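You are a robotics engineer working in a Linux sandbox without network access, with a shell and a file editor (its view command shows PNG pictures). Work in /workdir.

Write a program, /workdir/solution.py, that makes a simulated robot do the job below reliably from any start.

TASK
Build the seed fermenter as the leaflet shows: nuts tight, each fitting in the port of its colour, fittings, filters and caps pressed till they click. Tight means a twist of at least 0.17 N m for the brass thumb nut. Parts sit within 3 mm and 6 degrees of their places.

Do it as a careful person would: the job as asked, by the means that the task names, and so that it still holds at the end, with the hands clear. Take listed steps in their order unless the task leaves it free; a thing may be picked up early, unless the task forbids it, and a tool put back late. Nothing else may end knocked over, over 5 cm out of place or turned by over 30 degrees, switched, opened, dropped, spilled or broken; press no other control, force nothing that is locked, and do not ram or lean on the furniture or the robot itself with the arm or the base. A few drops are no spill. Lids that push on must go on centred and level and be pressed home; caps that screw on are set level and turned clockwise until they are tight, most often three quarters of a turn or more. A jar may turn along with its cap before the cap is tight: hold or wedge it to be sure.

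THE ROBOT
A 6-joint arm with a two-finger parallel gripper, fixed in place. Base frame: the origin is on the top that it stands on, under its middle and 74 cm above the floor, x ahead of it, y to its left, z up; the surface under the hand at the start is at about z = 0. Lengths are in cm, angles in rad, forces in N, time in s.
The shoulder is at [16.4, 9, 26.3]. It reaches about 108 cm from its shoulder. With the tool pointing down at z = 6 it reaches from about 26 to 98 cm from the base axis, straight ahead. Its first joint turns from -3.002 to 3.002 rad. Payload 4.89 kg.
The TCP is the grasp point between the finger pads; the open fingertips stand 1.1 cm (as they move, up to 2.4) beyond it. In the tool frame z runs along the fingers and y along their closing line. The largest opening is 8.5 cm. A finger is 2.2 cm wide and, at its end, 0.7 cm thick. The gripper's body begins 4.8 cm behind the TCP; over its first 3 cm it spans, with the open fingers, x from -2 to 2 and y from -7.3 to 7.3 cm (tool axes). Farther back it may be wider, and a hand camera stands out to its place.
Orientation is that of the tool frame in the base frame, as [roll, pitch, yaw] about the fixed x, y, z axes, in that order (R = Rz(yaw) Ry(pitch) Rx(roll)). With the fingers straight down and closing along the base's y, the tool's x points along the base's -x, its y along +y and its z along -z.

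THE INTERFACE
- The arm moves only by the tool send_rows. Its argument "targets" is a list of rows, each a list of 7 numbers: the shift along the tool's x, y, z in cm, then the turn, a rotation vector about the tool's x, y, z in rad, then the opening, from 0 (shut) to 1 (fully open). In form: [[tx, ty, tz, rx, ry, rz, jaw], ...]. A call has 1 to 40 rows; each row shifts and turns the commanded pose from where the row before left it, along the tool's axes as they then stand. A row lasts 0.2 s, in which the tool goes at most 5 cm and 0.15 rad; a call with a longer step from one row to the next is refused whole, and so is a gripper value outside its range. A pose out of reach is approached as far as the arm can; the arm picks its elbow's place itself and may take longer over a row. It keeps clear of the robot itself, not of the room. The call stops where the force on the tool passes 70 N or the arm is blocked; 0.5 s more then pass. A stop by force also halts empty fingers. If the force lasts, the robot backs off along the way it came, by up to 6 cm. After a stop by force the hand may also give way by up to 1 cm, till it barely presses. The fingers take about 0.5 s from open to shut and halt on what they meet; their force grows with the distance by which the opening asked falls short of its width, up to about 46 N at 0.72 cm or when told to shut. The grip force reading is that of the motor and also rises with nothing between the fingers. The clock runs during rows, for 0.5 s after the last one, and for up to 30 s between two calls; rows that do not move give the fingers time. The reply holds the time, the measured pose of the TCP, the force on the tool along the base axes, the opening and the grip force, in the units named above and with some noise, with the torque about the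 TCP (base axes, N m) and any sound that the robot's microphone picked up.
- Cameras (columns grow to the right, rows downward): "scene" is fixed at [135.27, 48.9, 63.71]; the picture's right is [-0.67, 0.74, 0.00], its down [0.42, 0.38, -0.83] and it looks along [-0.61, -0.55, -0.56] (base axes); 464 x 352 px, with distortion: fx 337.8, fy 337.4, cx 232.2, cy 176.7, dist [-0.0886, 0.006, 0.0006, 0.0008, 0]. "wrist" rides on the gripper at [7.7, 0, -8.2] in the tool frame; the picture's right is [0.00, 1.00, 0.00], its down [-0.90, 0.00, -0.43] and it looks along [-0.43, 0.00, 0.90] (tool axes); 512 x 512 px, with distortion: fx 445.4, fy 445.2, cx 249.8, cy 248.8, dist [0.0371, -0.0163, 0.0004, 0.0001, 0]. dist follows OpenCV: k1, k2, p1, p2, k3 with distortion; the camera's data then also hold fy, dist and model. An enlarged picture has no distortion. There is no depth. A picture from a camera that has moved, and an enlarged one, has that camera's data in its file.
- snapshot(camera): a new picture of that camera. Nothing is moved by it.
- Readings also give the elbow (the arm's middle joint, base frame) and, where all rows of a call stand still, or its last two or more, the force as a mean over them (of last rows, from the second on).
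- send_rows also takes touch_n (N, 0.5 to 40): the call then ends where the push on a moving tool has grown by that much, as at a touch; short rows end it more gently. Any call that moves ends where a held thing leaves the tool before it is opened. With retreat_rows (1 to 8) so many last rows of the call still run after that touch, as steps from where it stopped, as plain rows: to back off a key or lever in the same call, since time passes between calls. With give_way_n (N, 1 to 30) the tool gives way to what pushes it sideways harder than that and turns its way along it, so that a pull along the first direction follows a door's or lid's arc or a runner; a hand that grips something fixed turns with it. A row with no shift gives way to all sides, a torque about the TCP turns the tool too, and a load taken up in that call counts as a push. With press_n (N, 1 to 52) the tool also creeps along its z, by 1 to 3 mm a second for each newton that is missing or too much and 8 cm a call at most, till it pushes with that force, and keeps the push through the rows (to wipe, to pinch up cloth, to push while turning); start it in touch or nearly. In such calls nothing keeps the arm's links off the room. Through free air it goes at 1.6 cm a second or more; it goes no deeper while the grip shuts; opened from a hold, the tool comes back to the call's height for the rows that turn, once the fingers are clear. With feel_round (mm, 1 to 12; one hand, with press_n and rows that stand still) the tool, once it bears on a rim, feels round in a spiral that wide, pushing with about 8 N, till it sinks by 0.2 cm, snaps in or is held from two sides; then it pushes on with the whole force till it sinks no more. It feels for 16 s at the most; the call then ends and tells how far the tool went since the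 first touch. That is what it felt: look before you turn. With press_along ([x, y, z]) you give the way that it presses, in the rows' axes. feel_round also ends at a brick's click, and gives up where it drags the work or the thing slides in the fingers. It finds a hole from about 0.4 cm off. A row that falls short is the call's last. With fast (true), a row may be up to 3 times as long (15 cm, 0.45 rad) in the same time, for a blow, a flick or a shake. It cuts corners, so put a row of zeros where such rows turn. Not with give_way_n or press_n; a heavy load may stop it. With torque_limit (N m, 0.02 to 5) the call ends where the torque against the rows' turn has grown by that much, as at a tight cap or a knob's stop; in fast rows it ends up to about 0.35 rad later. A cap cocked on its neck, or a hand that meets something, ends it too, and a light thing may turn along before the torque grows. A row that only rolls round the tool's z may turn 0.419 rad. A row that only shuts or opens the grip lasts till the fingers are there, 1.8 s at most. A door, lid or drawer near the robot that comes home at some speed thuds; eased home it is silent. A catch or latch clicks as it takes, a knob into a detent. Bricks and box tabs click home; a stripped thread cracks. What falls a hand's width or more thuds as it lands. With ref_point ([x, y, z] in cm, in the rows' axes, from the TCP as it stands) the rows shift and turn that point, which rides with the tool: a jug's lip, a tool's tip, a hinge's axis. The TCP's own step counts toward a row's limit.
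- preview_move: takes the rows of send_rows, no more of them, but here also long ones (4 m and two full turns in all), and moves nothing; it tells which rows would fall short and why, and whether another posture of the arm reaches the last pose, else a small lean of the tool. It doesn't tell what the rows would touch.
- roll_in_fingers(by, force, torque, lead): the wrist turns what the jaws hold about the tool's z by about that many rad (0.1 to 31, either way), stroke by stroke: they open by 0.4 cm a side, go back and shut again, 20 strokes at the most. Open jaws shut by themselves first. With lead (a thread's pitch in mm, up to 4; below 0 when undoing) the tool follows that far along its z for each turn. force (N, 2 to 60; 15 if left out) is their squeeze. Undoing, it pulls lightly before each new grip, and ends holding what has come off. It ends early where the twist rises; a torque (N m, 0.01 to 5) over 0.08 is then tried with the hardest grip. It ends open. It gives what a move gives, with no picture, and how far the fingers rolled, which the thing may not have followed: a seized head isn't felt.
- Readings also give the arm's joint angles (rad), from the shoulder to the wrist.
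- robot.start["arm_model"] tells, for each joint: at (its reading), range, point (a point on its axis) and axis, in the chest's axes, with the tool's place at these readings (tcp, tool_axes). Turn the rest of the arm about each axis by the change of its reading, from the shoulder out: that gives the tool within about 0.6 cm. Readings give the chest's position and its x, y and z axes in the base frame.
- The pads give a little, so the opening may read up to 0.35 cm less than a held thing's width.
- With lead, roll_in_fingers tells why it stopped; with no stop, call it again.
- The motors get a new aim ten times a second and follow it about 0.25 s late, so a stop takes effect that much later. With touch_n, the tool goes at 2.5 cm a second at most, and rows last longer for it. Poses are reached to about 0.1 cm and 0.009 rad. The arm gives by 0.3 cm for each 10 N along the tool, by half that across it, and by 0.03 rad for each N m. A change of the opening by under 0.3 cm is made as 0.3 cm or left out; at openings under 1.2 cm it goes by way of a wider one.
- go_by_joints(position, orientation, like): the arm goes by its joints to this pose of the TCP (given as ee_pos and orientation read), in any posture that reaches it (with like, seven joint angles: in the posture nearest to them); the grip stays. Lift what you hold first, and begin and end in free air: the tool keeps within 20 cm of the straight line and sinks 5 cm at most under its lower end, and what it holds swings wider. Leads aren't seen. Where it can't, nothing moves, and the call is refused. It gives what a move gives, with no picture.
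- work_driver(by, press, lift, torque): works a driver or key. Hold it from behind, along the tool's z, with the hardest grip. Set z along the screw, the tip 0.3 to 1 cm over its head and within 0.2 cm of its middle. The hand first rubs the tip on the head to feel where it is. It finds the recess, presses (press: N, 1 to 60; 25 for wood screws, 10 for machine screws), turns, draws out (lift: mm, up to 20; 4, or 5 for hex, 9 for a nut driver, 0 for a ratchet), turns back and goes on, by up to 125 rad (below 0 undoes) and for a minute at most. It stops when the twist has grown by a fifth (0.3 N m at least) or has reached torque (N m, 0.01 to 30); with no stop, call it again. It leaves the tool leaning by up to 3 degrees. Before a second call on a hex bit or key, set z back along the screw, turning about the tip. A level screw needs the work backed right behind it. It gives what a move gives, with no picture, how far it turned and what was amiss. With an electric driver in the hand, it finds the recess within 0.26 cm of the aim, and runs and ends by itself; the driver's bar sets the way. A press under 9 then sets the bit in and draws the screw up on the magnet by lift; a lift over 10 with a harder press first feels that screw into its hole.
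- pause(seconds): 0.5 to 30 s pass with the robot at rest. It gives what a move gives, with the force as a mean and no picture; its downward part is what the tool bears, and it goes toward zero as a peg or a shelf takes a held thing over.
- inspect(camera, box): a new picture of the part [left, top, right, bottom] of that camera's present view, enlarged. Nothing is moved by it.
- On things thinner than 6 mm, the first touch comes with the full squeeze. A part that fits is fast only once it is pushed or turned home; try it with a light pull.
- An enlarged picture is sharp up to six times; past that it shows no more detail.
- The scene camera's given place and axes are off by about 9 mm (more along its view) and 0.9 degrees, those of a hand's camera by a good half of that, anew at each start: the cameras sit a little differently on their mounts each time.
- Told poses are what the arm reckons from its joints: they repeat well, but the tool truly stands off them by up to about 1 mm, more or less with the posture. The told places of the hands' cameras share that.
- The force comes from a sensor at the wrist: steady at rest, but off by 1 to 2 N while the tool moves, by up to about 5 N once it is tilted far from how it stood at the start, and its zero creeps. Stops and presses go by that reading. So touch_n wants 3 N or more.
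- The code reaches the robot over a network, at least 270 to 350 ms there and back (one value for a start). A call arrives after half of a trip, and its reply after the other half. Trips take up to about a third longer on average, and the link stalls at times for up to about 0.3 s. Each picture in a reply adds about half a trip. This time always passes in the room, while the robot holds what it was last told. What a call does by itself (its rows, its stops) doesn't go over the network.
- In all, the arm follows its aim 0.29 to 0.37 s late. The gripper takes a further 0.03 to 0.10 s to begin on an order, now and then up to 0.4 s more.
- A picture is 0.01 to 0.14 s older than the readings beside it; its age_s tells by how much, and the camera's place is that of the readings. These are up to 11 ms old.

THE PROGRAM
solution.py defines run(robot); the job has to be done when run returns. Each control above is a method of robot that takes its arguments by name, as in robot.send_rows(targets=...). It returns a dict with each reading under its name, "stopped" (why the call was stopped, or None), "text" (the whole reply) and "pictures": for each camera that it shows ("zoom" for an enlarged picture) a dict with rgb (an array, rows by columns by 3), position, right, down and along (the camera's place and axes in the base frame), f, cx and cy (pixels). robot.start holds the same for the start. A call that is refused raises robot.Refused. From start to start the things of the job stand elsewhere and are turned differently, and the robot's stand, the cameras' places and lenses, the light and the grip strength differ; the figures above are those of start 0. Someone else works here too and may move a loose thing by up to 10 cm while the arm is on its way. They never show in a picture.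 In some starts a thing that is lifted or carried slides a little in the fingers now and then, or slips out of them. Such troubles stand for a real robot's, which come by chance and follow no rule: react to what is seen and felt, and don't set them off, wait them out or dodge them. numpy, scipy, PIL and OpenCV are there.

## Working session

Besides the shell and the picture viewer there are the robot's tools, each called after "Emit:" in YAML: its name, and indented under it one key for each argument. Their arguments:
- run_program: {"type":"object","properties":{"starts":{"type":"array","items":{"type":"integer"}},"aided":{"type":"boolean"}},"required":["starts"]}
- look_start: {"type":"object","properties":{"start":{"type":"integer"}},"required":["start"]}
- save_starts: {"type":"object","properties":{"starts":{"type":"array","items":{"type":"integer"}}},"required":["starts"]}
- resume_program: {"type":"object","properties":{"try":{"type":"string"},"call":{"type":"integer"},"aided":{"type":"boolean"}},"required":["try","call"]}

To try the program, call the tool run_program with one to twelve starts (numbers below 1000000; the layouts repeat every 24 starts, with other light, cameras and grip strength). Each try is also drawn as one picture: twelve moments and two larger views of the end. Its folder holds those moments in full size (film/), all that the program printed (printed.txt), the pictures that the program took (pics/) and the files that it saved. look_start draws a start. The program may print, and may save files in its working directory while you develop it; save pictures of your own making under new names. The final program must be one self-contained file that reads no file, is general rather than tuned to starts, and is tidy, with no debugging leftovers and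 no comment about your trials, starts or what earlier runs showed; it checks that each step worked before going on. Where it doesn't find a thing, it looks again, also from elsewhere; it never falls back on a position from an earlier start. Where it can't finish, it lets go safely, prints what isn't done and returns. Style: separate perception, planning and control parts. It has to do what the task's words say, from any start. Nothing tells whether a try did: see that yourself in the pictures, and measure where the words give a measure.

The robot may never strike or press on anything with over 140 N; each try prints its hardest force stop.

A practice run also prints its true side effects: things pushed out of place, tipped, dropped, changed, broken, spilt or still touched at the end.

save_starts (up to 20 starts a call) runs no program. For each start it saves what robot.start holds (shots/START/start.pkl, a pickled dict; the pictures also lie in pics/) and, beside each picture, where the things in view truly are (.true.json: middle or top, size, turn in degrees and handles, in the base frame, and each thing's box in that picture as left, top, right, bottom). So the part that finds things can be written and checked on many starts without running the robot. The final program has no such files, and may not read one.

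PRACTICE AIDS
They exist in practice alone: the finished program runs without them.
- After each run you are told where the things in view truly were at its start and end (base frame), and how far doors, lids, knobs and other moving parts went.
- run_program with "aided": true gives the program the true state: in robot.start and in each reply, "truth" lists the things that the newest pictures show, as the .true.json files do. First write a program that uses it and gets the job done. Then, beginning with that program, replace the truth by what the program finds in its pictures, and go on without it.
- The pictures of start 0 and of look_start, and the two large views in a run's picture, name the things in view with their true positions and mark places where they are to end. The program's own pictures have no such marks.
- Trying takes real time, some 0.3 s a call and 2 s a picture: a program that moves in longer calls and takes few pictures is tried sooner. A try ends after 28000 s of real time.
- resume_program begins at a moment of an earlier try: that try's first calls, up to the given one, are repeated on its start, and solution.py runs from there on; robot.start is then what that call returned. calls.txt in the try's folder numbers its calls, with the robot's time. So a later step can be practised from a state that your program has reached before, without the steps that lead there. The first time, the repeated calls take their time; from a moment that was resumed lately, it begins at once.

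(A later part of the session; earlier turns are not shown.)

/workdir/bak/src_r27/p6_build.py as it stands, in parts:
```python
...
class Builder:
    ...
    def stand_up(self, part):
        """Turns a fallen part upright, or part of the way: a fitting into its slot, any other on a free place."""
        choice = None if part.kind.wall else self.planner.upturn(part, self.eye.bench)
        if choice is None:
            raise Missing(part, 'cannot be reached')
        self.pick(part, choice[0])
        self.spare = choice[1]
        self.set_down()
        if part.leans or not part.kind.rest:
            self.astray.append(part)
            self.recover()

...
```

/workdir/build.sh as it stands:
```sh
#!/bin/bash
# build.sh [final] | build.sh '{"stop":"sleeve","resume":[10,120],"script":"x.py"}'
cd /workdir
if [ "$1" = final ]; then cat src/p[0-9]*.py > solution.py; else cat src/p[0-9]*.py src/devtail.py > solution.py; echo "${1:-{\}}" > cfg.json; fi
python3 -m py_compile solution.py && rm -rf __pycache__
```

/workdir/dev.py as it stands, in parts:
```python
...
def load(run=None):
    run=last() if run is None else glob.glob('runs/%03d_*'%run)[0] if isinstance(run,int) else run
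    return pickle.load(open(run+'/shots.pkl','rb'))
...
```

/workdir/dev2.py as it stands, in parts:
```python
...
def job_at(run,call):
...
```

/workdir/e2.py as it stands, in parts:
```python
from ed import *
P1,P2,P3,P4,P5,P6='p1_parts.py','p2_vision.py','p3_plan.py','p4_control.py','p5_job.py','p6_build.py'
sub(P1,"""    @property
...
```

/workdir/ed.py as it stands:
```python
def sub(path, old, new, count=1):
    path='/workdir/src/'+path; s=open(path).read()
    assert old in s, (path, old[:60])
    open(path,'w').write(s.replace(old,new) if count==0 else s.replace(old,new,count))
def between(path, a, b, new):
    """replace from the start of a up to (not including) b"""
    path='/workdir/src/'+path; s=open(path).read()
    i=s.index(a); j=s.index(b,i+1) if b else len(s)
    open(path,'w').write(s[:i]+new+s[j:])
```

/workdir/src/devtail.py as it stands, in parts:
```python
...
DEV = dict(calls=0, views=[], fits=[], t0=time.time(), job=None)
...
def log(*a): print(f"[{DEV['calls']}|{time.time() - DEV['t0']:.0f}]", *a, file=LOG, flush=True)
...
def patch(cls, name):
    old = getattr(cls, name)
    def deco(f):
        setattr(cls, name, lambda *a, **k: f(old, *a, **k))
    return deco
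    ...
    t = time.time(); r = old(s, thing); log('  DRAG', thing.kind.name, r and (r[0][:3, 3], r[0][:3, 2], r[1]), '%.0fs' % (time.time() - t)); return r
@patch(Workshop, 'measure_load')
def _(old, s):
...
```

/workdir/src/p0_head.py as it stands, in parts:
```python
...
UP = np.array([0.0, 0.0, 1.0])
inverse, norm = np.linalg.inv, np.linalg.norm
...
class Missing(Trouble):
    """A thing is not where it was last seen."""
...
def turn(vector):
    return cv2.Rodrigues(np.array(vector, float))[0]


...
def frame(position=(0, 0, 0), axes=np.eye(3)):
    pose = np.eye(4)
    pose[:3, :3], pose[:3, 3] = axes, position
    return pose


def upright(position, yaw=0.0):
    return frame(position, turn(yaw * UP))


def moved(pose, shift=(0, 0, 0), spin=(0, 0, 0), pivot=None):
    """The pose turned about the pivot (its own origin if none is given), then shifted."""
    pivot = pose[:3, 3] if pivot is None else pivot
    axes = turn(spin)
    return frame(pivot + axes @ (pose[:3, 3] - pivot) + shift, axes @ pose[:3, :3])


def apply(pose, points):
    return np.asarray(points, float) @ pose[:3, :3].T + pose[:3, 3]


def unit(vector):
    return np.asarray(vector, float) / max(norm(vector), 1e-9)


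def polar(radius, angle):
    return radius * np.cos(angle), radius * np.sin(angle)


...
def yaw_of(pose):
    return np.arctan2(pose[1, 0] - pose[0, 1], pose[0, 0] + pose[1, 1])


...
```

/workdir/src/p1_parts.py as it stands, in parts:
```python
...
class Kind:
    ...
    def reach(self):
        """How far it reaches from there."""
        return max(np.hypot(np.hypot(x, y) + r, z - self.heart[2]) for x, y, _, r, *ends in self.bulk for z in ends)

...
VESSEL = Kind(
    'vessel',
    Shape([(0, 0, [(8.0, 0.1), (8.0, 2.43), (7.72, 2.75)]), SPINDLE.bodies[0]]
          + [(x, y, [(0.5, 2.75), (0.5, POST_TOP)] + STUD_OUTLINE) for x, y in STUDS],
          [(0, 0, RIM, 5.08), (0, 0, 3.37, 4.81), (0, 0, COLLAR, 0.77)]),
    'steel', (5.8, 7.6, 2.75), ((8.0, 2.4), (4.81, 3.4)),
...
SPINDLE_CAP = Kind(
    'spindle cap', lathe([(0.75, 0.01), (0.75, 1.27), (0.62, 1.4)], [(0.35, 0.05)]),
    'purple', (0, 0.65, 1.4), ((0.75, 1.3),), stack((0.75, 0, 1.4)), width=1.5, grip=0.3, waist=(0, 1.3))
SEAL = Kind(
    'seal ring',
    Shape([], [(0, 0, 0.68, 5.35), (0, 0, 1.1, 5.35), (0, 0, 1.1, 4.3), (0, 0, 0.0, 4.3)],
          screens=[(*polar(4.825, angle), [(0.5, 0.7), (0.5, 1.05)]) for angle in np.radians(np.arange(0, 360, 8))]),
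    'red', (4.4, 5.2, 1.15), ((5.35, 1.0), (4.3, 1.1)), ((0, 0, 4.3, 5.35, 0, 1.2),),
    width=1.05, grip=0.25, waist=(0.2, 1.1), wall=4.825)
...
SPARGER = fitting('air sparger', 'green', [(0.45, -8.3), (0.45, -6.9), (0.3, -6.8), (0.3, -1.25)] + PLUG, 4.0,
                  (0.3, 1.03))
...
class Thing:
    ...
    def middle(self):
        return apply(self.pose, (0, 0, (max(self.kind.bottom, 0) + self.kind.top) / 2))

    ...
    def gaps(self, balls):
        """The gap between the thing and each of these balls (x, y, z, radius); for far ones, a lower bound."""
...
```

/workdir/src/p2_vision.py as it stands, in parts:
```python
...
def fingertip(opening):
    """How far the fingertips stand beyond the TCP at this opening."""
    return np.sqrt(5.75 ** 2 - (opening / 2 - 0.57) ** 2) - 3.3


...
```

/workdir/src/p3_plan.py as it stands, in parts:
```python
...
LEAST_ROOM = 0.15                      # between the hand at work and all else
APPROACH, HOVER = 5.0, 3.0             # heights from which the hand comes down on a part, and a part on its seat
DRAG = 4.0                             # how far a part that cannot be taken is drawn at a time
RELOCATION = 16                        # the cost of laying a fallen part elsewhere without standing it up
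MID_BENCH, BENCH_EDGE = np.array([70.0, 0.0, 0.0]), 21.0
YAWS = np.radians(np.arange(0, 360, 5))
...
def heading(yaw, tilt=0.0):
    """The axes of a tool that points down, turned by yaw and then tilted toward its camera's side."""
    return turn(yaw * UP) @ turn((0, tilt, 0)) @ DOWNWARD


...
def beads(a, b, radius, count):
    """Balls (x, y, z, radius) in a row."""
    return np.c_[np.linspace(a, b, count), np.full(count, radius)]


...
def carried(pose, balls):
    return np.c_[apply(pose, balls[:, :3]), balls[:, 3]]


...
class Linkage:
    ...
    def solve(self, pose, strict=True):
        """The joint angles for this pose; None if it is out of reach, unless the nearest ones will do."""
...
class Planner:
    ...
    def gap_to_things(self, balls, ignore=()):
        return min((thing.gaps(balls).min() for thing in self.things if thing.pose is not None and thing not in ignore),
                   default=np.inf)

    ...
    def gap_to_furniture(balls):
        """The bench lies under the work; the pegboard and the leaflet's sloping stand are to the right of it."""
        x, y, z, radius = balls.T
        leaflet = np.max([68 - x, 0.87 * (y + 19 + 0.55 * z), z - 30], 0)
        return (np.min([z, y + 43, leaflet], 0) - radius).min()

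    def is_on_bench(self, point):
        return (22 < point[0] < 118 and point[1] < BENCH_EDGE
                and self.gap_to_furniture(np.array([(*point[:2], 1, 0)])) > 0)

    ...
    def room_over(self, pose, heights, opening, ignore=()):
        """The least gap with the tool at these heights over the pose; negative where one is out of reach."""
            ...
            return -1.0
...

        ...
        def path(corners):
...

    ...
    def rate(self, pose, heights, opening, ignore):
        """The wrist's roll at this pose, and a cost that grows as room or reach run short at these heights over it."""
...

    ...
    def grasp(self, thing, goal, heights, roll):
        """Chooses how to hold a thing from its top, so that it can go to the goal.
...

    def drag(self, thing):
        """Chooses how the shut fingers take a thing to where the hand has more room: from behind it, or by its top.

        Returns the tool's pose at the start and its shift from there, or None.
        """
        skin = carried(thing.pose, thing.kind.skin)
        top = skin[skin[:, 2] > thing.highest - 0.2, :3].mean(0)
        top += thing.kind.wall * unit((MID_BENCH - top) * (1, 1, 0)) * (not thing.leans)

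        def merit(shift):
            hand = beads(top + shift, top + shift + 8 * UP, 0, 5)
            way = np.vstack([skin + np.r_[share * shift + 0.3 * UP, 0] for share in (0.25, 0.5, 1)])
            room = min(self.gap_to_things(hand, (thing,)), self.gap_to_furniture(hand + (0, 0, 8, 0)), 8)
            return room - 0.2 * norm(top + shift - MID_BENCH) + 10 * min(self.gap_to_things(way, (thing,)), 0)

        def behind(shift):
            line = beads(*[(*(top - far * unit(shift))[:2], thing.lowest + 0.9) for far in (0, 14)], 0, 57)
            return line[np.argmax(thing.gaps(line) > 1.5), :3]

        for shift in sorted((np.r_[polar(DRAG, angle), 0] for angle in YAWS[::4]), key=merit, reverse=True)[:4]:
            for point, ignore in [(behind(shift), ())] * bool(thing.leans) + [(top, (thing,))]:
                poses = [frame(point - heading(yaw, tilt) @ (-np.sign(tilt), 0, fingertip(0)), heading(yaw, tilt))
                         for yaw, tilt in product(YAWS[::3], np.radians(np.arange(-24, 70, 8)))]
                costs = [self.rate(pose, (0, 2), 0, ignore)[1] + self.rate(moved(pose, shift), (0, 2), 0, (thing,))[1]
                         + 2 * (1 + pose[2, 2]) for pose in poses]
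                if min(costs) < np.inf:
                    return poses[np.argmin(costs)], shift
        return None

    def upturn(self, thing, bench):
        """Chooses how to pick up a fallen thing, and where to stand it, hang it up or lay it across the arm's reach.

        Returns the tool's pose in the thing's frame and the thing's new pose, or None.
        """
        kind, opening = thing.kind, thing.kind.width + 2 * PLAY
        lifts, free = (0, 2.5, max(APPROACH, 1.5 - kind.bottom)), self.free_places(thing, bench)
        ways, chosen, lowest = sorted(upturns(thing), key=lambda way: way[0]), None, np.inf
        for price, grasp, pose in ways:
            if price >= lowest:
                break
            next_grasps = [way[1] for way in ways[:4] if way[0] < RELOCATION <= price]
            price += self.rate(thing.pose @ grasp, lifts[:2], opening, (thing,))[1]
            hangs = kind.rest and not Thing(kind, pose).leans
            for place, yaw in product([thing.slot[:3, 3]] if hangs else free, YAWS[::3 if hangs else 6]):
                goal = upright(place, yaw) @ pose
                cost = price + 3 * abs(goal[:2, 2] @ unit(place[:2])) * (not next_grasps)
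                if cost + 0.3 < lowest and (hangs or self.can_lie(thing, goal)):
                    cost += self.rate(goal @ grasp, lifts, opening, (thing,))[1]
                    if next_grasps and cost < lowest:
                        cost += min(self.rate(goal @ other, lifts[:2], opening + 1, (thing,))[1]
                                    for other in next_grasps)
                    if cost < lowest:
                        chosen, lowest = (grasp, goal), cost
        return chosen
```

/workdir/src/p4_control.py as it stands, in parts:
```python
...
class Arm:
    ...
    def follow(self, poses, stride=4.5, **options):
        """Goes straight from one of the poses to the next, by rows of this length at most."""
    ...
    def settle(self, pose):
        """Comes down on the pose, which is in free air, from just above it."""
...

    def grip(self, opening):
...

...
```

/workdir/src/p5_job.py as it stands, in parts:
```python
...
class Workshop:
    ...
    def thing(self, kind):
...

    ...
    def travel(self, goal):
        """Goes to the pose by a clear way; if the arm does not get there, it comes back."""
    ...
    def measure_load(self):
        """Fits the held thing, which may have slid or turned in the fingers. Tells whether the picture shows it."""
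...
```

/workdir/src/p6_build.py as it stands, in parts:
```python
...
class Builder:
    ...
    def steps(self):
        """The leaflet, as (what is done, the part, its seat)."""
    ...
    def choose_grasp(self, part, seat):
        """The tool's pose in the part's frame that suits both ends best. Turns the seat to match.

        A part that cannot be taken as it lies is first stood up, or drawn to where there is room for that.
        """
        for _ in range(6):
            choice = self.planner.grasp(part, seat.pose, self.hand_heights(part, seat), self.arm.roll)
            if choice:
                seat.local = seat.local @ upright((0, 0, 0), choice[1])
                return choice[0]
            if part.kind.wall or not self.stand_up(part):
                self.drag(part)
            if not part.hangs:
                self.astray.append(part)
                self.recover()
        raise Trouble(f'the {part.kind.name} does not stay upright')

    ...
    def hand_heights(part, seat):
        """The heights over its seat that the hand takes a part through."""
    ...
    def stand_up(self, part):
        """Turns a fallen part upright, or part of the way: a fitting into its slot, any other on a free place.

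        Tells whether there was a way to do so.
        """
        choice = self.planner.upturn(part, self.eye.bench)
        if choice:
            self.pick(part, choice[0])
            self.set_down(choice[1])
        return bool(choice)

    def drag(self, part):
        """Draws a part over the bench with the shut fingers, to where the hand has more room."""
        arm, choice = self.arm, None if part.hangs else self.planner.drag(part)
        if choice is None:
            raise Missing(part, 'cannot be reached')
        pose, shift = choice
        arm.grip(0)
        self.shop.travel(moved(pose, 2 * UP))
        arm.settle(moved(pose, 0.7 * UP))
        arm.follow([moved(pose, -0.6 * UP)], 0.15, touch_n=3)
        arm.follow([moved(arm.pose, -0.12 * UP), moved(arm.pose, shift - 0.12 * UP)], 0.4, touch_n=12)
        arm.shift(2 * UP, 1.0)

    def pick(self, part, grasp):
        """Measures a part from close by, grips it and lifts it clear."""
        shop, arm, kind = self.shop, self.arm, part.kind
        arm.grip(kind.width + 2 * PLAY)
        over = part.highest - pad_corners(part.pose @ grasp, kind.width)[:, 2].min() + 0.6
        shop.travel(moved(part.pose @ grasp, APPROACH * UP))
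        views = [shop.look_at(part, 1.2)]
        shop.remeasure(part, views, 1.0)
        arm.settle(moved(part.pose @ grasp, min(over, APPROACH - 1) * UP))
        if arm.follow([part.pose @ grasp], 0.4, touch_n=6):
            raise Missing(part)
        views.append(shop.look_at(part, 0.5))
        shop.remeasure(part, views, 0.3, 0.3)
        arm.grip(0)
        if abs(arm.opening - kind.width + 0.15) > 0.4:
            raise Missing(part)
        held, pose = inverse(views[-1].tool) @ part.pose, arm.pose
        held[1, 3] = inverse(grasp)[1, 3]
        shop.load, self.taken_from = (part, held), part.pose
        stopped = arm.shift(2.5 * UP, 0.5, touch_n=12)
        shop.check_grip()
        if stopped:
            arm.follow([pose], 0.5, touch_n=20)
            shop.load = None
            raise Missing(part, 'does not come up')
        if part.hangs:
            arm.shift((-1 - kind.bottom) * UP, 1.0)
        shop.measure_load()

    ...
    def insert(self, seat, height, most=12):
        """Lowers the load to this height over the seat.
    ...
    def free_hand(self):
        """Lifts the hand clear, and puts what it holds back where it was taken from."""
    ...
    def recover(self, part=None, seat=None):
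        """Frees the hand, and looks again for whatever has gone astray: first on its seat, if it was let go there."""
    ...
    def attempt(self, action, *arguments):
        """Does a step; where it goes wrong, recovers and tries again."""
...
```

```bash
cd /workdir && cat > e_.py <<'E'
from ed import sub,between
P3,P5,P6='p3_plan.py','p5_job.py','p6_build.py'
between(P3,"    def drag(self, thing):","    def upturn(self, thing, bench):",'''    def pulls(self, thing):
        """The place on a thing's top by which to draw it, and the best few shifts to where the hand has more room."""
        skin = carried(thing.pose, thing.kind.skin)
        top = skin[skin[:, 2] > thing.highest - 0.2, :3].mean(0)
        top += thing.kind.wall * unit((MID_BENCH - top) * (1, 1, 0)) * (not thing.leans)

        def merit(shift):
            hand = beads(top + shift, top + shift + 8 * UP, 0, 5)
            way = np.vstack([skin + np.r_[share * shift + 0.3 * UP, 0] for share in (0.25, 0.5, 1)])
            room = min(self.gap_to_things(hand, (thing,)), self.gap_to_furniture(hand + (0, 0, 8, 0)), 8)
            return room - 0.2 * norm(top + shift - MID_BENCH) + 10 * min(self.gap_to_things(way, (thing,)), 0)

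        return top, sorted((np.r_[polar(DRAG, angle), 0] for angle in YAWS[::4]), key=merit, reverse=True)

    def drag(self, thing):
        """Chooses how the shut fingers draw a thing over the bench: from behind it, or by its top.

        Returns the tool's pose at the start and its shift from there, or None.
        """
        top, shifts = self.pulls(thing)

        def behind(shift):
            line = beads(*[(*(top - far * unit(shift))[:2], thing.lowest + 0.9) for far in (0, 14)], 0, 57)
            return line[np.argmax(thing.gaps(line) > 1.5), :3]

        for shift in shifts[:4]:
            for point, ignore in [(behind(shift), ())] * bool(thing.leans) + [(top, (thing,))]:
                poses = [frame(point - heading(yaw, tilt) @ (-np.sign(tilt), 0, fingertip(0)), heading(yaw, tilt))
                         for yaw, tilt in product(YAWS[::3], np.radians(np.arange(-24, 70, 8)))]
                costs = [self.rate(pose, (0, 2), 0, ignore)[1] + self.rate(moved(pose, shift), (0, 2), 0, (thing,))[1]
                         + 2 * (1 + pose[2, 2]) for pose in poses]
                if min(costs) < np.inf:
                    return poses[np.argmin(costs)], shift
        return None

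    def rake(self, thing, load):
        """Chooses how the end of a long fitting in the hand gets behind a thing, to draw it toward the robot.

        Returns the tool's pose at the start and its shift from there, or None.
        """
        (rod, held), (top, shifts) = load, self.pulls(thing)
        shaft = carried(held, beads(rod.kind.bottom * UP + 0.2 * UP, (0, 0, 0), 0.6, 20))
        shifts = [shift for shift in shifts if shift @ unit(self.linkage.base - top) > 0.5 * DRAG]
        for shift, tilt, roll in product(shifts, np.radians(np.arange(20, 68, 3)), (0.5, -0.5)):
            axes = heading(np.arctan2(shift[1], shift[0]), tilt) @ turn(roll * UP)
            pose = frame(np.r_[top[:2], thing.lowest + 0.85] - axes @ shaft[0, :3], axes)
            while thing.gaps(carried(pose, shaft)).min() < 0.15:
                pose = moved(pose, -0.1 * unit(shift))
            if all(self.room_over(moved(pose, share * shift), (0, HOVER), rod.kind.width, (rod,)) > LEAST_ROOM
                   for share in (0, 1)) and self.gap_to_things(carried(pose, shaft), (rod,)) > 0:
                return pose, shift - 0.5 * unit(-shift)
        return None

''')
sub(P3,"return pose, shift - 0.5 * unit(-shift)","return pose, shift")
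sub(P3,"""and the best few shifts to where the hand has more room.""","""and shifts to where the hand has more room, best first.""")
sub(P3,"22 < point[0] < 118","22 < point[0] < 124")
between(P6,"    def drag(self, part):","    def pick(self, part, grasp):",'''    def drag(self, part):
        """Draws a part over the bench with the shut fingers. Tells whether there was a way to do so."""
        arm, choice = self.arm, self.planner.drag(part)
        if choice:
            pose, shift = choice
            arm.grip(0)
            self.shop.travel(moved(pose, 2 * UP))
            arm.settle(moved(pose, 0.7 * UP))
            arm.follow([moved(pose, -0.6 * UP)], 0.15, touch_n=3)
            arm.follow([moved(arm.pose, -0.12 * UP), moved(arm.pose, shift - 0.12 * UP)], 0.4, touch_n=12)
            arm.shift(2 * UP, 1.0)
        return bool(choice)

    def rake(self, part):
        """Draws a part nearer with the longest fitting in the rack. Tells whether there was a way to do so."""
        shop, arm = self.shop, self.arm
        rod = max((thing for thing in shop.things if thing.pose is not None and thing.hangs),
                  key=lambda thing: thing.kind.grip - thing.kind.bottom, default=None)
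        choice = rod and self.planner.grasp(rod, rod.pose, [0], arm.roll)
        plan = choice and self.planner.rake(part, (rod, inverse(choice[0])))
        if not plan:
            return False
        self.pick(rod, choice[0])
        shop.travel(moved(plan[0], HOVER * UP))
        shop.measure_load()
        pose, shift = self.planner.rake(part, shop.load) or plan
        arm.settle(moved(pose, 2 * UP))
        arm.follow([pose], 0.2, touch_n=3)
        arm.shift(shift, 0.3, touch_n=5)
        arm.shift(2 * UP - 0.2 * shift, 0.5)
        return True

''')
sub(P6,"""        A part that cannot be taken as it lies is first stood up, or drawn to where there is room for that.
""","""        A part that cannot be taken as it lies is first stood up, or drawn to where there is room and reach.
""")
sub(P6,"""            if part.kind.wall or not self.stand_up(part):
                self.drag(part)
""","""            if part.hangs or not (self.stand_up(part) or self.drag(part) or self.rake(part)):
                raise Missing(part, 'cannot be reached')
""")
sub(P6,"        choice = self.planner.upturn(part, self.eye.bench)\n","        choice = None if part.kind.wall else self.planner.upturn(part, self.eye.bench)\n")
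E
python3 e_.py && cat > a_.py <<'E'
from dev2 import *
job=job_at((40,12),127); P=job.planner; shop=job.shop
rod=shop.thing(SPARGER); ch=P.grasp(rod,rod.pose,[0],0); print(ch[0].round(2))
for kind,ys in ((SPINDLE_CAP,(6.2,16,-3)),(SEAL,(-2,8))):
  part=shop.thing(kind); keep=part.pose
  for y in ys:
    for x in (111,112,113,114,115,117.5,119,120,121,123):
        part.pose=upright((x,y,job.eye.bench)); t=time.time()
        seat=[s for _,p,s in job.steps() if p is part][0]
        g=P.grasp(part,seat.pose,job.hand_heights(part,seat),0) if x<114 else None
        d=None if g else P.drag(part)
        r=None if g else P.rake(part,(rod,inverse(ch[0])))
        s=''
        if r:
            tip=apply(r[0]@inverse(ch[0]),rod.kind.bottom*UP); s='tilt %.0f tip %s shift %s j %s'%(np.degrees(np.arccos(-r[0][2,2])),tip.round(1),r[1].round(1),P.linkage.solve(r[0]).round(2))
        print(kind.name,x,y,'grasp' if g else '','drag %s'%d[1].round(1) if d else '',s,'%.1fs'%(time.time()-t))
  part.pose=keep
E
python3 a_.py
```

```text
[[-0.5   0.87  0.    0.  ]
 [ 0.87  0.5   0.    0.  ]
 [ 0.    0.   -1.    4.54]
 [ 0.    0.    0.    1.  ]]
spindle cap 111 6.2 grasp   0.8s
spindle cap 112 6.2 grasp   0.3s
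spindle cap 113 6.2   tilt 35 tip [115.1   5.4   0.6] shift [-3.8  1.4  0. ] j [-0.01  1.43  0.32  2.33  1.76 -2.36] 0.4s
spindle cap 114 6.2   tilt 38 tip [116.2   5.4   0.6] shift [-3.8  1.4  0. ] j [-0.    1.45  0.31  2.4   1.78 -2.36] 0.3s
spindle cap 115 6.2   tilt 41 tip [117.3   5.4   0.6] shift [-3.8  1.4  0. ] j [ 0.    1.48  0.29  2.46  1.8  -2.37] 0.3s
spindle cap 117.5 6.2   tilt 41 tip [119.9   6.2   0.6] shift [-4.  0.  0.] j [-0.08  1.54  0.17  2.43  1.52 -2.7 ] 0.3s
spindle cap 119 6.2   tilt 47 tip [121.6   6.2   0.6] shift [-4.  0.  0.] j [-0.08  1.57  0.2   2.59  1.51 -2.7 ] 0.3s
spindle cap 120 6.2    0.5s
spindle cap 121 6.2    0.5s
spindle cap 123 6.2    0.5s
spindle cap 111 16   tilt 29 tip [112.9  16.7   0.6] shift [-3.8 -1.4  0. ] j [-0.03  1.4   0.3   2.18  1.39 -2.98] 0.6s
spindle cap 112 16   tilt 32 tip [114.   16.7   0.6] shift [-3.8 -1.4  0. ] j [-0.04  1.39  0.35  2.27  1.37 -2.97] 0.5s
spindle cap 113 16   tilt 35 tip [115.1  16.8   0.6] shift [-3.8 -1.4  0. ] j [-0.04  1.4   0.38  2.35  1.35 -2.97] 0.4s
spindle cap 114 16   tilt 35 tip [116.1  16.8   0.6] shift [-3.8 -1.4  0. ] j [-0.04  1.48  0.22  2.27  1.35 -2.97] 0.3s
spindle cap 115 16   tilt 38 tip [117.2  16.8   0.6] shift [-3.8 -1.4  0. ] j [-0.05  1.49  0.24  2.35  1.33 -2.96] 0.3s
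spindle cap 117.5 16   tilt 47 tip [120.   16.9   0.6] shift [-3.8 -1.4  0. ] j [-0.07  1.54  0.25  2.57  1.27 -2.93] 0.2s
spindle cap 119 16    0.5s
spindle cap 120 16    0.5s
spindle cap 121 16    0.5s
spindle cap 123 16    0.5s
spindle cap 111 -3 grasp   0.9s
spindle cap 112 -3 grasp   0.7s
spindle cap 113 -3    0.9s
spindle cap 114 -3    0.7s
spindle cap 115 -3   tilt 35 tip [117.2  -3.    0.6] shift [-4.  0.  0.] j [-0.18  1.44  0.3   2.34  1.47 -2.79] 0.3s
spindle cap 117.5 -3   tilt 41 tip [119.9  -3.    0.6] shift [-4.  0.  0.] j [-0.18  1.51  0.23  2.45  1.45 -2.78] 0.3s
spindle cap 119 -3   tilt 47 tip [121.6  -3.    0.6] shift [-4.  0.  0.] j [-0.19  1.55  0.25  2.61  1.44 -2.77] 0.4s
spindle cap 120 -3   tilt 50 tip [122.8  -3.    0.6] shift [-4.  0.  0.] j [-0.19  1.61  0.15  2.63  1.43 -2.76] 0.5s
spindle cap 121 -3    0.5s
spindle cap 123 -3    0.5s
seal ring 111 -2 grasp   1.6s
seal ring 112 -2 grasp   1.4s
seal ring 113 -2 grasp   0.8s
seal ring 114 -2  drag [ 0.7 -3.9  0. ] tilt 32 tip [110.9  -3.3   0.6] shift [-3.1  2.6  0. ] j [-0.05  1.39  0.35  2.2   1.9  -2.07] 0.3s
seal ring 115 -2  drag [-2.   3.5  0. ] tilt 35 tip [112.   -3.3   0.6] shift [-3.1  2.6  0. ] j [-0.03  1.41  0.34  2.25  1.93 -2.07] 0.3s
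seal ring 117.5 -2  drag [-3.1  2.6  0. ] tilt 44 tip [114.6  -3.4   0.6] shift [-3.1  2.6  0. ] j [-0.    1.51  0.26  2.41  2.03 -2.1 ] 0.1s
seal ring 119 -2   tilt 32 tip [116.   -1.8   0.6] shift [-4.  0.  0.] j [-0.17  1.43  0.29  2.27  1.48 -2.79] 0.3s
seal ring 120 -2   tilt 35 tip [117.   -1.8   0.6] shift [-4.  0.  0.] j [-0.17  1.42  0.34  2.36  1.47 -2.78] 0.3s
seal ring 121 -2   tilt 38 tip [118.1  -1.8   0.6] shift [-4.  0.  0.] j [-0.17  1.43  0.35  2.44  1.47 -2.78] 0.3s
seal ring 123 -2   tilt 41 tip [120.1  -1.8   0.6] shift [-4.  0.  0.] j [-0.17  1.53  0.19  2.43  1.46 -2.77] 0.2s
seal ring 111 8 grasp   1.0s
seal ring 112 8  drag [-3.8 -1.4  0. ] tilt 20 tip [108.7   7.6   0.6] shift [-3.8 -1.4  0. ] j [-0.11  1.34  0.33  1.98  1.42  2.21] 0.6s
seal ring 113 8 grasp   0.5s
seal ring 114 8  drag [-0.7 -3.9  0. ] tilt 29 tip [110.8   8.4   0.6] shift [-3.1 -2.6  0. ] j [-0.18  1.38  0.31  2.03  1.19  2.83] 0.3s
seal ring 115 8  drag [-0.7 -3.9  0. ] tilt 32 tip [111.8   8.4   0.6] shift [-3.1 -2.6  0. ] j [-0.19  1.39  0.33  2.09  1.15  2.83] 0.3s
seal ring 117.5 8   tilt 38 tip [114.4   8.6   0.6] shift [-3.1 -2.6  0. ] j [-0.21  1.47  0.23  2.15  1.06  2.85] 0.4s
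seal ring 119 8   tilt 44 tip [116.    8.7   0.6] shift [-3.1 -2.6  0. ] j [-0.23  1.5   0.24  2.27  0.98  2.87] 0.4s
seal ring 120 8   tilt 38 tip [117.    7.9   0.6] shift [-3.8 -1.4  0. ] j [-0.15  1.43  0.36  2.39  1.27  2.24] 0.4s
seal ring 121 8   tilt 38 tip [118.    7.9   0.6] shift [-3.8 -1.4  0. ] j [-0.15  1.52  0.17  2.29  1.27  2.24] 0.4s
seal ring 123 8   tilt 47 tip [120.3   8.    0.6] shift [-3.8 -1.4  0. ] j [-0.17  1.53  0.28  2.56  1.2   2.27] 0.4s
```

```bash
cd /workdir && cat > e_.py <<'E'
from ed import sub,between
P3='p3_plan.py'
sub(P3,"""and shifts to where the hand has more room, best first.""","""and the best few shifts to where there is room and reach.""")
sub(P3,"""            return room - 0.2 * norm(top + shift - MID_BENCH) + 10 * min(self.gap_to_things(way, (thing,)), 0)

        return top, sorted((np.r_[polar(DRAG, angle), 0] for angle in YAWS[::4]), key=merit, reverse=True)
""","""            beyond = max(norm((thing.middle + shift - self.linkage.base)[:2]) - EASY_REACH, 0)
            return (room - 0.2 * norm(top + shift - MID_BENCH) - 2 * beyond
                    + 10 * min(self.gap_to_things(way, (thing,)), 0))

        return top, sorted((np.r_[polar(DRAG, angle), 0] for angle in YAWS[::4]), key=merit, reverse=True)[:4]
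""")
sub(P3,"for shift in shifts[:4]:","for shift in shifts:")
sub(P3,"""        shifts = [shift for shift in shifts if shift @ unit(self.linkage.base - top) > 0.5 * DRAG]
""","")
sub(P3,"np.arange(20, 68, 3)","np.arange(5, 68, 3)")
sub(P3,"beads(rod.kind.bottom * UP + 0.2 * UP, (0, 0, 0), 0.6, 20)","beads((rod.kind.bottom + 0.2) * UP, (0, 0, 0), 0.6, 20)")
sub(P3,"gets behind a thing, to draw it toward the robot.","gets behind a thing, to draw it over the bench.")
sub(P3,"RELOCATION = 16 ","EASY_REACH = 102.0                     # from the first joint's axis, within which a part can be taken\nRELOCATION = 16 ")
E
python3 e_.py && python3 a_.py | grep "ring\|117.5" | cut -c1-110; cat > x8.py <<'E'
# pushes the cap and the ring out of reach with a rod, then runs the first five steps
shop, arm, eye, P = job.shop, job.arm, job.eye, job.planner
def main(job=job, shop=shop, arm=arm, P=P, robot=robot):
    def where(name):
        robot.snapshot(camera='scene')
        t = [t for t in DEV.get('truth', []) if name in t['name'] and 'centre' in t]
        return np.array(t[0]['centre']) if t else None
    job.attempt(job.prepare)
    rng = np.random.default_rng(int(abs(shop.thing(VESSEL).pose[0, 3]) * 1000))
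    rod = shop.thing(SPARGER); job.pick(rod, P.grasp(rod, rod.pose, [0], arm.roll)[0])
    for kind, name, far in ((SPINDLE_CAP, 'spindle cap', rng.uniform(113, 119)), (SEAL, 'seal ring', rng.uniform(114, 120.5))):
        part = shop.thing(kind); at = part.pose[:3, 3].copy(); was = part.pose
        goal = np.array([far, np.clip(at[1] + rng.uniform(-4, 2), -12, 14) if kind is SPINDLE_CAP else at[1] + rng.uniform(-3, 1), 0])
        for k in range(14):
            d = (goal - at) * (1, 1, 0)
            if norm(d) < 0.8 or at[0] > far: break
            u, n = unit(d), min(norm(d), 2.5 if kind is SPINDLE_CAP else 5) + 0.5
            held = shop.load[1]; ok = None
            for tilt, roll in product(np.radians(np.arange(10, 66, 4)), (0.5, -0.5, 1.2, -1.2)):
                axes = heading(np.pi, tilt) @ turn(roll * UP)
                pose = frame(np.r_[(at - u * (kind.radius + 0.95))[:2], eye.bench + 0.75] - axes @ apply(held, (kind is None, 0, rod.kind.bottom + 0.2)), axes)
                if all(P.room_over(moved(pose, s * n * u), (0, 3), 1.7, (rod,)) > 0.2 for s in (0, 1)): ok = pose; break
            if ok is None: break
            part.pose = upright((*at[:2], eye.bench))
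            try: shop.travel(moved(ok, 3 * UP))
            except Trouble: break
            arm.follow([ok], 0.5, touch_n=4); arm.shift(n * u, 0.4, touch_n=6); arm.shift(3 * UP - 0.5 * u)
            w = where(name); at = w if w is not None else at + (n - 0.5) * u
        log('PUSHED', name, at, 'goal', goal)
        part.pose = upright((*at[:2], eye.bench), yaw_of(was))
    job.free_hand()
    steps = job.steps()
    for action, part, seat in steps[:5]:
        if part.kind in (SPINDLE_CAP, SEAL): job.astray.append(part); job.recover()
        try: job.attempt(action, part, seat); log('DONE', part.kind.name)
        except Trouble as t: log('FAILED', part.kind.name, t, where(part.kind.name)); job.free_hand(); job.astray.clear()
main()
E
python3 - <<'E'
import sys; sys.path.insert(0,'/workdir')
from ed import sub
sub('devtail.py',"@patch(Workshop, 'measure_load')","""@patch(Planner, 'rake')
def _(old, s, thing, load):
    r = old(s, thing, load); log('  RAKE', thing.kind.name, thing.middle.round(1), r and (apply(r[0] @ load[1], load[0].kind.bottom * UP).round(1), r[0][:3, 2], r[1])); return r
@patch(Workshop, 'measure_load')""")
E
./build.sh '{"script":"x8.py"}'
```

```text
spindle cap 117.5 6.2   tilt 41 tip [119.9   6.2   0.6] shift [-4.  0.  0.] j [-0.08  1.54  0.17  2.43  1.52 -
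spindle cap 117.5 16   tilt 47 tip [120.1  16.    0.6] shift [-4.  0.  0.] j [ 0.03  1.54  0.25  2.62  1.59 -2
spindle cap 117.5 -3   tilt 41 tip [119.9  -3.    0.6] shift [-4.  0.  0.] j [-0.18  1.51  0.23  2.45  1.45 -2
seal ring 111 -2 grasp   1.6s
seal ring 112 -2 grasp   1.4s
seal ring 113 -2 grasp   0.8s
seal ring 114 -2  drag [-4.  0.  0.] tilt 23 tip [110.8  -1.8   0.6] shift [-4.  0.  0.] j [-0.17  1.33  0.38 
seal ring 115 -2  drag [-3.8  1.4  0. ] tilt 26 tip [111.8  -2.4   0.6] shift [-3.8  1.4  0. ] j [-0.11  1.37 
seal ring 117.5 -2  drag [-4.  0.  0.] tilt 29 tip [114.4  -1.8   0.6] shift [-4.  0.  0.] j [-0.17  1.4   0.3
seal ring 119 -2   tilt 32 tip [116.   -1.8   0.6] shift [-4.  0.  0.] j [-0.17  1.43  0.29  2.27  1.48 -2.79]
seal ring 120 -2   tilt 35 tip [117.   -1.8   0.6] shift [-4.  0.  0.] j [-0.17  1.42  0.34  2.36  1.47 -2.78]
seal ring 121 -2   tilt 38 tip [118.1  -1.8   0.6] shift [-4.  0.  0.] j [-0.17  1.43  0.35  2.44  1.47 -2.78]
seal ring 123 -2   tilt 41 tip [120.1  -1.8   0.6] shift [-4.  0.  0.] j [-0.17  1.53  0.19  2.43  1.46 -2.77]
seal ring 111 8 grasp   0.9s
seal ring 112 8  drag [-3.8 -1.4  0. ] tilt 20 tip [108.7   7.6   0.6] shift [-3.8 -1.4  0. ] j [-0.11  1.34  
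seal ring 113 8 grasp   0.4s
seal ring 114 8  drag [-4.  0.  0.] tilt 23 tip [110.8   7.1   0.6] shift [-4.  0.  0.] j [-0.07  1.35  0.34  
seal ring 115 8  drag [-3.1 -2.6  0. ] tilt 32 tip [111.8   8.4   0.6] shift [-3.1 -2.6  0. ] j [-0.19  1.39  
seal ring 117.5 8   tilt 32 tip [114.4   7.8   0.6] shift [-3.8 -1.4  0. ] j [-0.14  1.38  0.38  2.26  1.32  2
seal ring 119 8   tilt 35 tip [116.    7.9   0.6] shift [-3.8 -1.4  0. ] j [-0.14  1.42  0.33  2.31  1.3   2.2
seal ring 120 8   tilt 38 tip [117.    7.9   0.6] shift [-3.8 -1.4  0. ] j [-0.15  1.43  0.36  2.39  1.27  2.2
seal ring 121 8   tilt 38 tip [118.    7.9   0.6] shift [-3.8 -1.4  0. ] j [-0.15  1.52  0.17  2.29  1.27  2.2
seal ring 123 8   tilt 47 tip [120.3   8.    0.6] shift [-3.8 -1.4  0. ] j [-0.17  1.53  0.28  2.56  1.2   2.2
```

Emit:
run_program:
  starts: [4,8,12,14,20,22]
  aided: true

```text
start 4: the program ran to its end; ended at 281 s after 168 calls; force stops 0; side effects: none; picture: runs/041_start4/film.png
truly, at the start (base frame, cm): fermenter vessel middle [70.9, -2.2, 7.5], turned -179.0 degrees; steel turbine middle [84.3, 10.2, 1.2], turned -168.0 degrees; white spacer sleeve middle [90.3, 15.3, 1.0], turned -159.0 degrees; teal impeller middle [100.3, 12.8, 1.2], turned -176.0 degrees; red seal ring middle [110.2, -5.3, 0.6], turned -159.0 degrees; beige head plate middle [90.9, -7.6, 1.7], turned -171.0 degrees; purple spindle cap middle [108.7, 5.4, 0.7], turned -164.0 degrees; brass thumb nut middle [59.0, 1.2, 0.9], turned -168.0 degrees; brass thumb nut middle [62.4, 13.0, 0.9], turned 174.0 degrees; brass thumb nut middle [50.1, 2.8, 0.9], turned 167.0 degrees; red acidity probe middle [34.5, -11.1, 7.1], turned -172.0 degrees; blue oxygen probe middle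 [51.9, -8.5, 7.1], turned -172.0 degrees; yellow temperature sensor middle [38.8, -10.4, 7.0], turned -172.0 degrees; green air sparger middle [30.1, -11.7, 7.5], turned -172.0 degrees; orange sample pipe middle [47.6, -9.1, 7.0], turned -172.0 degrees; black blanking bung middle [56.3, -7.9, 9.8], turned -172.0 degrees
truly, at the end (base frame, cm): fermenter vessel middle [70.9, -2.2, 7.5], turned -179.0 degrees; steel turbine middle [70.9, -2.2, 5.2], turned -178.0 degrees; white spacer sleeve middle [70.9, -2.2, 7.4], turned -173.0 degrees; teal impeller middle [70.6, -2.2, 9.6], turned -179.0 degrees; red seal ring middle [120.1, -4.2, 0.6], turned -163.0 degrees; beige head plate middle [90.9, -7.6, 1.7], turned -171.0 degrees; purple spindle cap middle [118.4, 2.8, 0.7], turned -173.0 degrees; brass thumb nut middle [59.0, 1.2, 0.9], turned -168.0 degrees; brass thumb nut middle [62.4, 13.0, 0.9], turned 174.0 degrees; brass thumb nut middle [50.1, 2.8, 0.9], turned 167.0 degrees; blue oxygen probe middle [51.9, -8.5, 7.1], turned -172.0 degrees; orange sample pipe middle [47.6, -9.1, 7.0], turned -172.0 degrees; black blanking bung middle [56.3, -7.9, 9.8], turned -172.0 degrees; green inlet filter middle [68.2, 12.4, 1.5], turned -167.0 degrees; white exhaust filter middle [38.4, 0.1, 1.5], turned -150.0 degrees; probe holder middle [43.2, -9.8, 4.6], turned -172.0 degrees
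EXC

start 8: the program ran to its end; ended at 2663 s after 1054 calls; force stops 0; side effects: none; picture: runs/041_start8/film.png
truly, at the start (base frame, cm): fermenter vessel middle [70.9, 0.7, 7.5], turned -178.0 degrees; steel turbine middle [80.9, 15.4, 1.2], turned -166.0 degrees; white spacer sleeve middle [87.0, 15.8, 1.0], turned -178.0 degrees; teal impeller middle [97.5, 14.8, 1.2], turned 162.0 degrees; red seal ring middle [108.4, -8.8, 0.6], turned -153.0 degrees; beige head plate middle [90.2, -5.1, 1.7], turned -160.0 degrees; purple spindle cap middle [109.5, 11.3, 0.7], turned 162.0 degrees; brass thumb nut middle [58.3, 3.9, 0.9], turned 152.0 degrees; brass thumb nut middle [55.7, 15.3, 0.9], turned -151.0 degrees; brass thumb nut middle [45.4, -1.8, 0.9], turned 175.0 degrees; red acidity probe middle [42.7, -16.8, 7.1], turned 168.0 degrees; blue oxygen probe middle [59.9, -20.5, 7.1], turned 168.0 degrees; yellow temperature sensor middle [47.0, -17.7, 7.0], turned 168.0 degrees; green air sparger middle [38.4, -15.9, 7.5], turned 168.0 degrees; orange sample pipe middle [55.6, -19.6, 7.0], turned 168.0 degrees; black blanking bung middle [64.2, -21.4, 9.8], turned 168.0 degrees
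truly, at the end (base frame, cm): fermenter vessel middle [70.9, 0.7, 7.5], turned -178.0 degrees; steel turbine middle [71.0, 0.7, 5.2], turned -174.0 degrees; teal impeller middle [70.7, 0.7, 9.6], turned -178.0 degrees; red seal ring middle [71.0, 0.7, 12.2], turned -150.0 degrees; beige head plate middle [90.2, -5.1, 1.7], turned -160.0 degrees; purple spindle cap middle [113.7, 8.9, 0.7], turned 132.0 degrees; brass thumb nut middle [58.3, 3.9, 0.9], turned 152.0 degrees; brass thumb nut middle [55.7, 15.3, 0.9], turned -151.0 degrees; red acidity probe middle [42.7, -16.8, 7.1], turned 174.0 degrees; blue oxygen probe middle [59.9, -20.4, 7.1], turned 168.0 degrees; yellow temperature sensor middle [47.0, -17.7, 7.0], turned 168.0 degrees; green air sparger middle [112.3, 8.8, 0.9], turned -139.0 degrees; orange sample pipe middle [82.2, -16.4, 0.7], turned 102.0 degrees; black blanking bung middle [64.2, -21.4, 9.8], turned 168.0 degrees; green inlet filter middle [48.1, 4.2, 1.5], turned -170.0 degrees; finned condenser middle [51.3, -18.6, 11.2], turned 168.0 degrees

start 12: the program ran to its end; ended at 110 s after 71 calls; force stops 0; side effects: none; picture: runs/041_start12/film.png
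truly, at the start (base frame, cm): fermenter vessel middle [71.5, 0.8, 7.5], turned -164.0 degrees; steel turbine middle [75.9, 14.9, 1.2], turned -175.0 degrees; white spacer sleeve middle [94.8, 14.3, 1.0], turned 151.0 degrees; teal impeller middle [97.8, 8.5, 1.2], turned 155.0 degrees; red seal ring middle [110.2, -2.3, 0.6], turned -163.0 degrees; beige head plate middle [92.7, -4.8, 1.7], turned 161.0 degrees; purple spindle cap middle [108.9, 10.8, 0.7], turned -158.0 degrees; brass thumb nut middle [58.7, 6.2, 0.9], turned 169.0 degrees; brass thumb nut middle [55.8, -5.4, 0.9], turned -150.0 degrees; brass thumb nut middle [51.6, -0.5, 0.9], turned -144.0 degrees; red acidity probe middle [32.8, -13.4, 7.1], turned 174.0 degrees; blue oxygen probe middle [50.3, -15.2, 7.1], turned 174.0 degrees; yellow temperature sensor middle [37.2, -13.8, 7.0], turned 174.0 degrees; green air sparger middle [28.4, -12.9, 7.5], turned 174.0 degrees; orange sample pipe middle [45.9, -14.8, 7.0], turned 174.0 degrees; black blanking bung middle [54.7, -15.7, 9.8], turned 174.0 degrees
truly, at the end (base frame, cm): fermenter vessel middle [71.5, 0.8, 7.5], turned -164.0 degrees; steel turbine middle [75.9, 14.9, 1.2], turned -175.0 degrees; white spacer sleeve middle [94.8, 14.3, 1.0], turned 151.0 degrees; teal impeller middle [97.8, 8.5, 1.2], turned 155.0 degrees; red seal ring middle [110.2, -2.3, 0.6], turned -163.0 degrees; beige head plate middle [92.7, -4.8, 1.7], turned 161.0 degrees; purple spindle cap middle [108.9, 10.8, 0.7], turned -158.0 degrees; brass thumb nut middle [58.7, 6.2, 0.9], turned 169.0 degrees; brass thumb nut middle [55.8, -5.4, 0.9], turned -150.0 degrees; brass thumb nut middle [51.6, -0.5, 0.9], turned -144.0 degrees; red acidity probe middle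 [32.8, -13.4, 7.1], turned 174.0 degrees; blue oxygen probe middle [50.3, -15.2, 7.1], turned 174.0 degrees; yellow temperature sensor middle [37.1, -13.8, 7.0], turned 175.0 degrees; green air sparger middle [39.1, -18.1, 5.8], turned 175.0 degrees; orange sample pipe middle [45.9, -14.8, 7.0], turned 174.0 degrees; black blanking bung middle [54.7, -15.7, 9.8], turned 174.0 degrees
EXC

start 14: the program ran to its end; ended at 178 s after 111 calls; force stops 0; side effects: none; picture: runs/041_start14/film.png
truly, at the start (base frame, cm): fermenter vessel middle [69.5, -0.8, 7.5], turned -175.0 degrees; steel turbine middle [94.0, -0.3, 1.2], turned 156.0 degrees; white spacer sleeve middle [87.2, 2.1, 1.0], turned -147.0 degrees; teal impeller middle [99.6, 9.8, 1.2], turned -171.0 degrees; red seal ring middle [107.7, -2.2, 0.6], turned 170.0 degrees; beige head plate middle [90.2, -15.4, 1.7], turned -171.0 degrees; purple spindle cap middle [109.1, 13.1, 0.7], turned 166.0 degrees; brass thumb nut middle [67.5, 14.9, 0.9], turned 154.0 degrees; brass thumb nut middle [53.3, 5.0, 0.9], turned -161.0 degrees; brass thumb nut middle [52.8, 14.9, 0.9], turned -161.0 degrees; red acidity probe middle [31.8, -11.7, 7.1], turned -169.0 degrees; blue oxygen probe middle [49.0, -8.2, 7.1], turned -169.0 degrees; yellow temperature sensor middle [36.1, -10.9, 7.0], turned -169.0 degrees; green air sparger middle [27.5, -12.6, 7.5], turned -169.0 degrees; orange sample pipe middle [44.7, -9.1, 7.0], turned -169.0 degrees; black blanking bung middle [53.4, -7.4, 9.8], turned -169.0 degrees
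truly, at the end (base frame, cm): fermenter vessel middle [69.5, -0.8, 7.5], turned -175.0 degrees; steel turbine middle [94.0, -0.2, 1.2], turned 156.0 degrees; white spacer sleeve middle [87.2, 2.1, 1.0], turned -147.0 degrees; teal impeller middle [99.6, 9.8, 1.2], turned -171.0 degrees; red seal ring middle [115.4, -2.8, 0.6], turned 170.0 degrees; beige head plate middle [90.2, -15.4, 1.7], turned -171.0 degrees; purple spindle cap middle [116.7, 10.1, 0.7], turned -170.0 degrees; brass thumb nut middle [67.5, 14.9, 0.9], turned 154.0 degrees; brass thumb nut middle [53.3, 5.0, 0.9], turned -161.0 degrees; brass thumb nut middle [52.8, 14.9, 0.9], turned -161.0 degrees; red acidity probe middle [31.8, -11.7, 7.1], turned -169.0 degrees; blue oxygen probe middle [49.0, -8.2, 7.1], turned -169.0 degrees; yellow temperature sensor middle [36.1, -10.9, 7.0], turned -169.0 degrees; green air sparger middle [90.0, -2.7, 0.8], turned -88.0 degrees; orange sample pipe middle [44.7, -9.1, 7.0], turned -169.0 degrees; black blanking bung middle [53.4, -7.4, 9.8], turned -169.0 degrees
EXC

start 20: the program ran to its end; ended at 456 s after 246 calls; force stops 0; side effects: none; picture: runs/041_start20/film.png
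truly, at the start (base frame, cm): fermenter vessel middle [71.0, -5.0, 7.5], turned -165.0 degrees; steel turbine middle [78.6, 9.3, 1.2], turned -144.0 degrees; white spacer sleeve middle [88.1, 13.7, 1.0], turned 175.0 degrees; teal impeller middle [85.9, 5.2, 1.2], turned 144.0 degrees; red seal ring middle [111.2, 1.2, 0.6], turned 162.0 degrees; beige head plate middle [93.4, -9.8, 1.7], turned -157.0 degrees; purple spindle cap middle [107.5, 11.3, 0.7], turned 178.0 degrees; brass thumb nut middle [64.8, 12.8, 0.9], turned 162.0 degrees; brass thumb nut middle [50.3, 6.6, 0.9], turned -170.0 degrees; brass thumb nut middle [41.8, 3.8, 0.9], turned -158.0 degrees; red acidity probe middle [30.8, -7.0, 7.1], turned 170.0 degrees; blue oxygen probe middle [48.2, -10.1, 7.1], turned 170.0 degrees; yellow temperature sensor middle [35.2, -7.8, 7.0], turned 170.0 degrees; green air sparger middle [26.5, -6.2, 7.5], turned 170.0 degrees; orange sample pipe middle [43.8, -9.3, 7.0], turned 170.0 degrees; black blanking bung middle [52.5, -10.9, 9.8], turned 170.0 degrees
truly, at the end (base frame, cm): fermenter vessel middle [71.0, -5.0, 7.5], turned -165.0 degrees; steel turbine middle [70.9, -5.0, 5.2], turned -164.0 degrees; teal impeller middle [71.1, -4.7, 9.6], turned 75.0 degrees; red seal ring middle [119.7, 0.1, 0.6], turned 162.0 degrees; beige head plate middle [93.4, -9.8, 1.7], turned -157.0 degrees; purple spindle cap middle [71.0, -5.0, 11.6], turned 147.0 degrees; brass thumb nut middle [64.8, 12.8, 0.9], turned 162.0 degrees; brass thumb nut middle [50.3, 6.6, 0.9], turned -170.0 degrees; brass thumb nut middle [41.8, 3.8, 0.9], turned -158.0 degrees; red acidity probe middle [30.8, -7.0, 7.1], turned 170.0 degrees; blue oxygen probe middle [48.2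, -10.1, 7.1], turned 170.0 degrees; yellow temperature sensor middle [35.2, -7.8, 7.0], turned 170.0 degrees; green air sparger middle [26.4, -6.2, 7.5], turned 169.0 degrees; orange sample pipe middle [43.8, -9.3, 7.0], turned 170.0 degrees; black blanking bung middle [52.5, -10.9, 9.8], turned 170.0 degrees; green inlet filter middle [59.9, 15.6, 1.5], turned -153.0 degrees
EXC

start 22: the program ran to its end; ended at 746 s after 345 calls; force stops 0; side effects: none; picture: runs/041_start22/film.png
truly, at the start (base frame, cm): fermenter vessel middle [72.2, -7.0, 7.5], turned -151.0 degrees; steel turbine middle [82.8, 14.9, 1.2], turned -179.0 degrees; white spacer sleeve middle [79.4, 7.3, 1.0], turned 172.0 degrees; teal impeller middle [97.8, 12.0, 1.2], turned 164.0 degrees; red seal ring middle [109.8, -3.4, 0.6], turned -175.0 degrees; beige head plate middle [94.5, -2.8, 1.7], turned -174.0 degrees; purple spindle cap middle [110.0, 14.0, 0.7], turned -147.0 degrees; brass thumb nut middle [68.2, 12.0, 0.9], turned 156.0 degrees; brass thumb nut middle [57.1, 3.5, 0.9], turned 174.0 degrees; brass thumb nut middle [50.4, 1.3, 0.9], turned -159.0 degrees; red acidity probe middle [32.1, -6.9, 7.1], turned 173.0 degrees; blue oxygen probe middle [49.6, -9.1, 7.1], turned 173.0 degrees; yellow temperature sensor middle [36.5, -7.5, 7.0], turned 173.0 degrees; green air sparger middle [27.8, -6.4, 7.5], turned 173.0 degrees; orange sample pipe middle [45.2, -8.5, 7.0], turned 173.0 degrees; black blanking bung middle [54.0, -9.6, 9.8], turned 173.0 degrees
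truly, at the end (base frame, cm): fermenter vessel middle [72.2, -7.0, 7.5], turned -151.0 degrees; steel turbine middle [72.3, -7.0, 5.2], turned 149.0 degrees; teal impeller middle [72.3, -6.7, 9.6], turned 89.0 degrees; red seal ring middle [72.3, -7.0, 12.2], turned 177.0 degrees; beige head plate middle [94.5, -2.8, 1.7], turned -174.0 degrees; purple spindle cap middle [72.2, -7.0, 11.6], turned -175.0 degrees; brass thumb nut middle [68.2, 12.0, 0.9], turned 156.0 degrees; brass thumb nut middle [57.1, 3.5, 0.9], turned 174.0 degrees; brass thumb nut middle [50.4, 1.3, 0.9], turned -159.0 degrees; red acidity probe middle [32.1, -6.9, 7.1], turned 173.0 degrees; blue oxygen probe middle [49.6, -9.1, 7.1], turned 173.0 degrees; yellow temperature sensor middle [36.5, -7.5, 7.0], turned 173.0 degrees; green air sparger middle [27.8, -6.3, 7.5], turned 175.0 degrees; orange sample pipe middle [45.2, -8.5, 7.0], turned 173.0 degrees; green inlet filter middle [56.8, 9.1, 1.5], turned 177.0 degrees; finned condenser middle [40.9, -8.0, 11.2], turned 173.0 degrees
```

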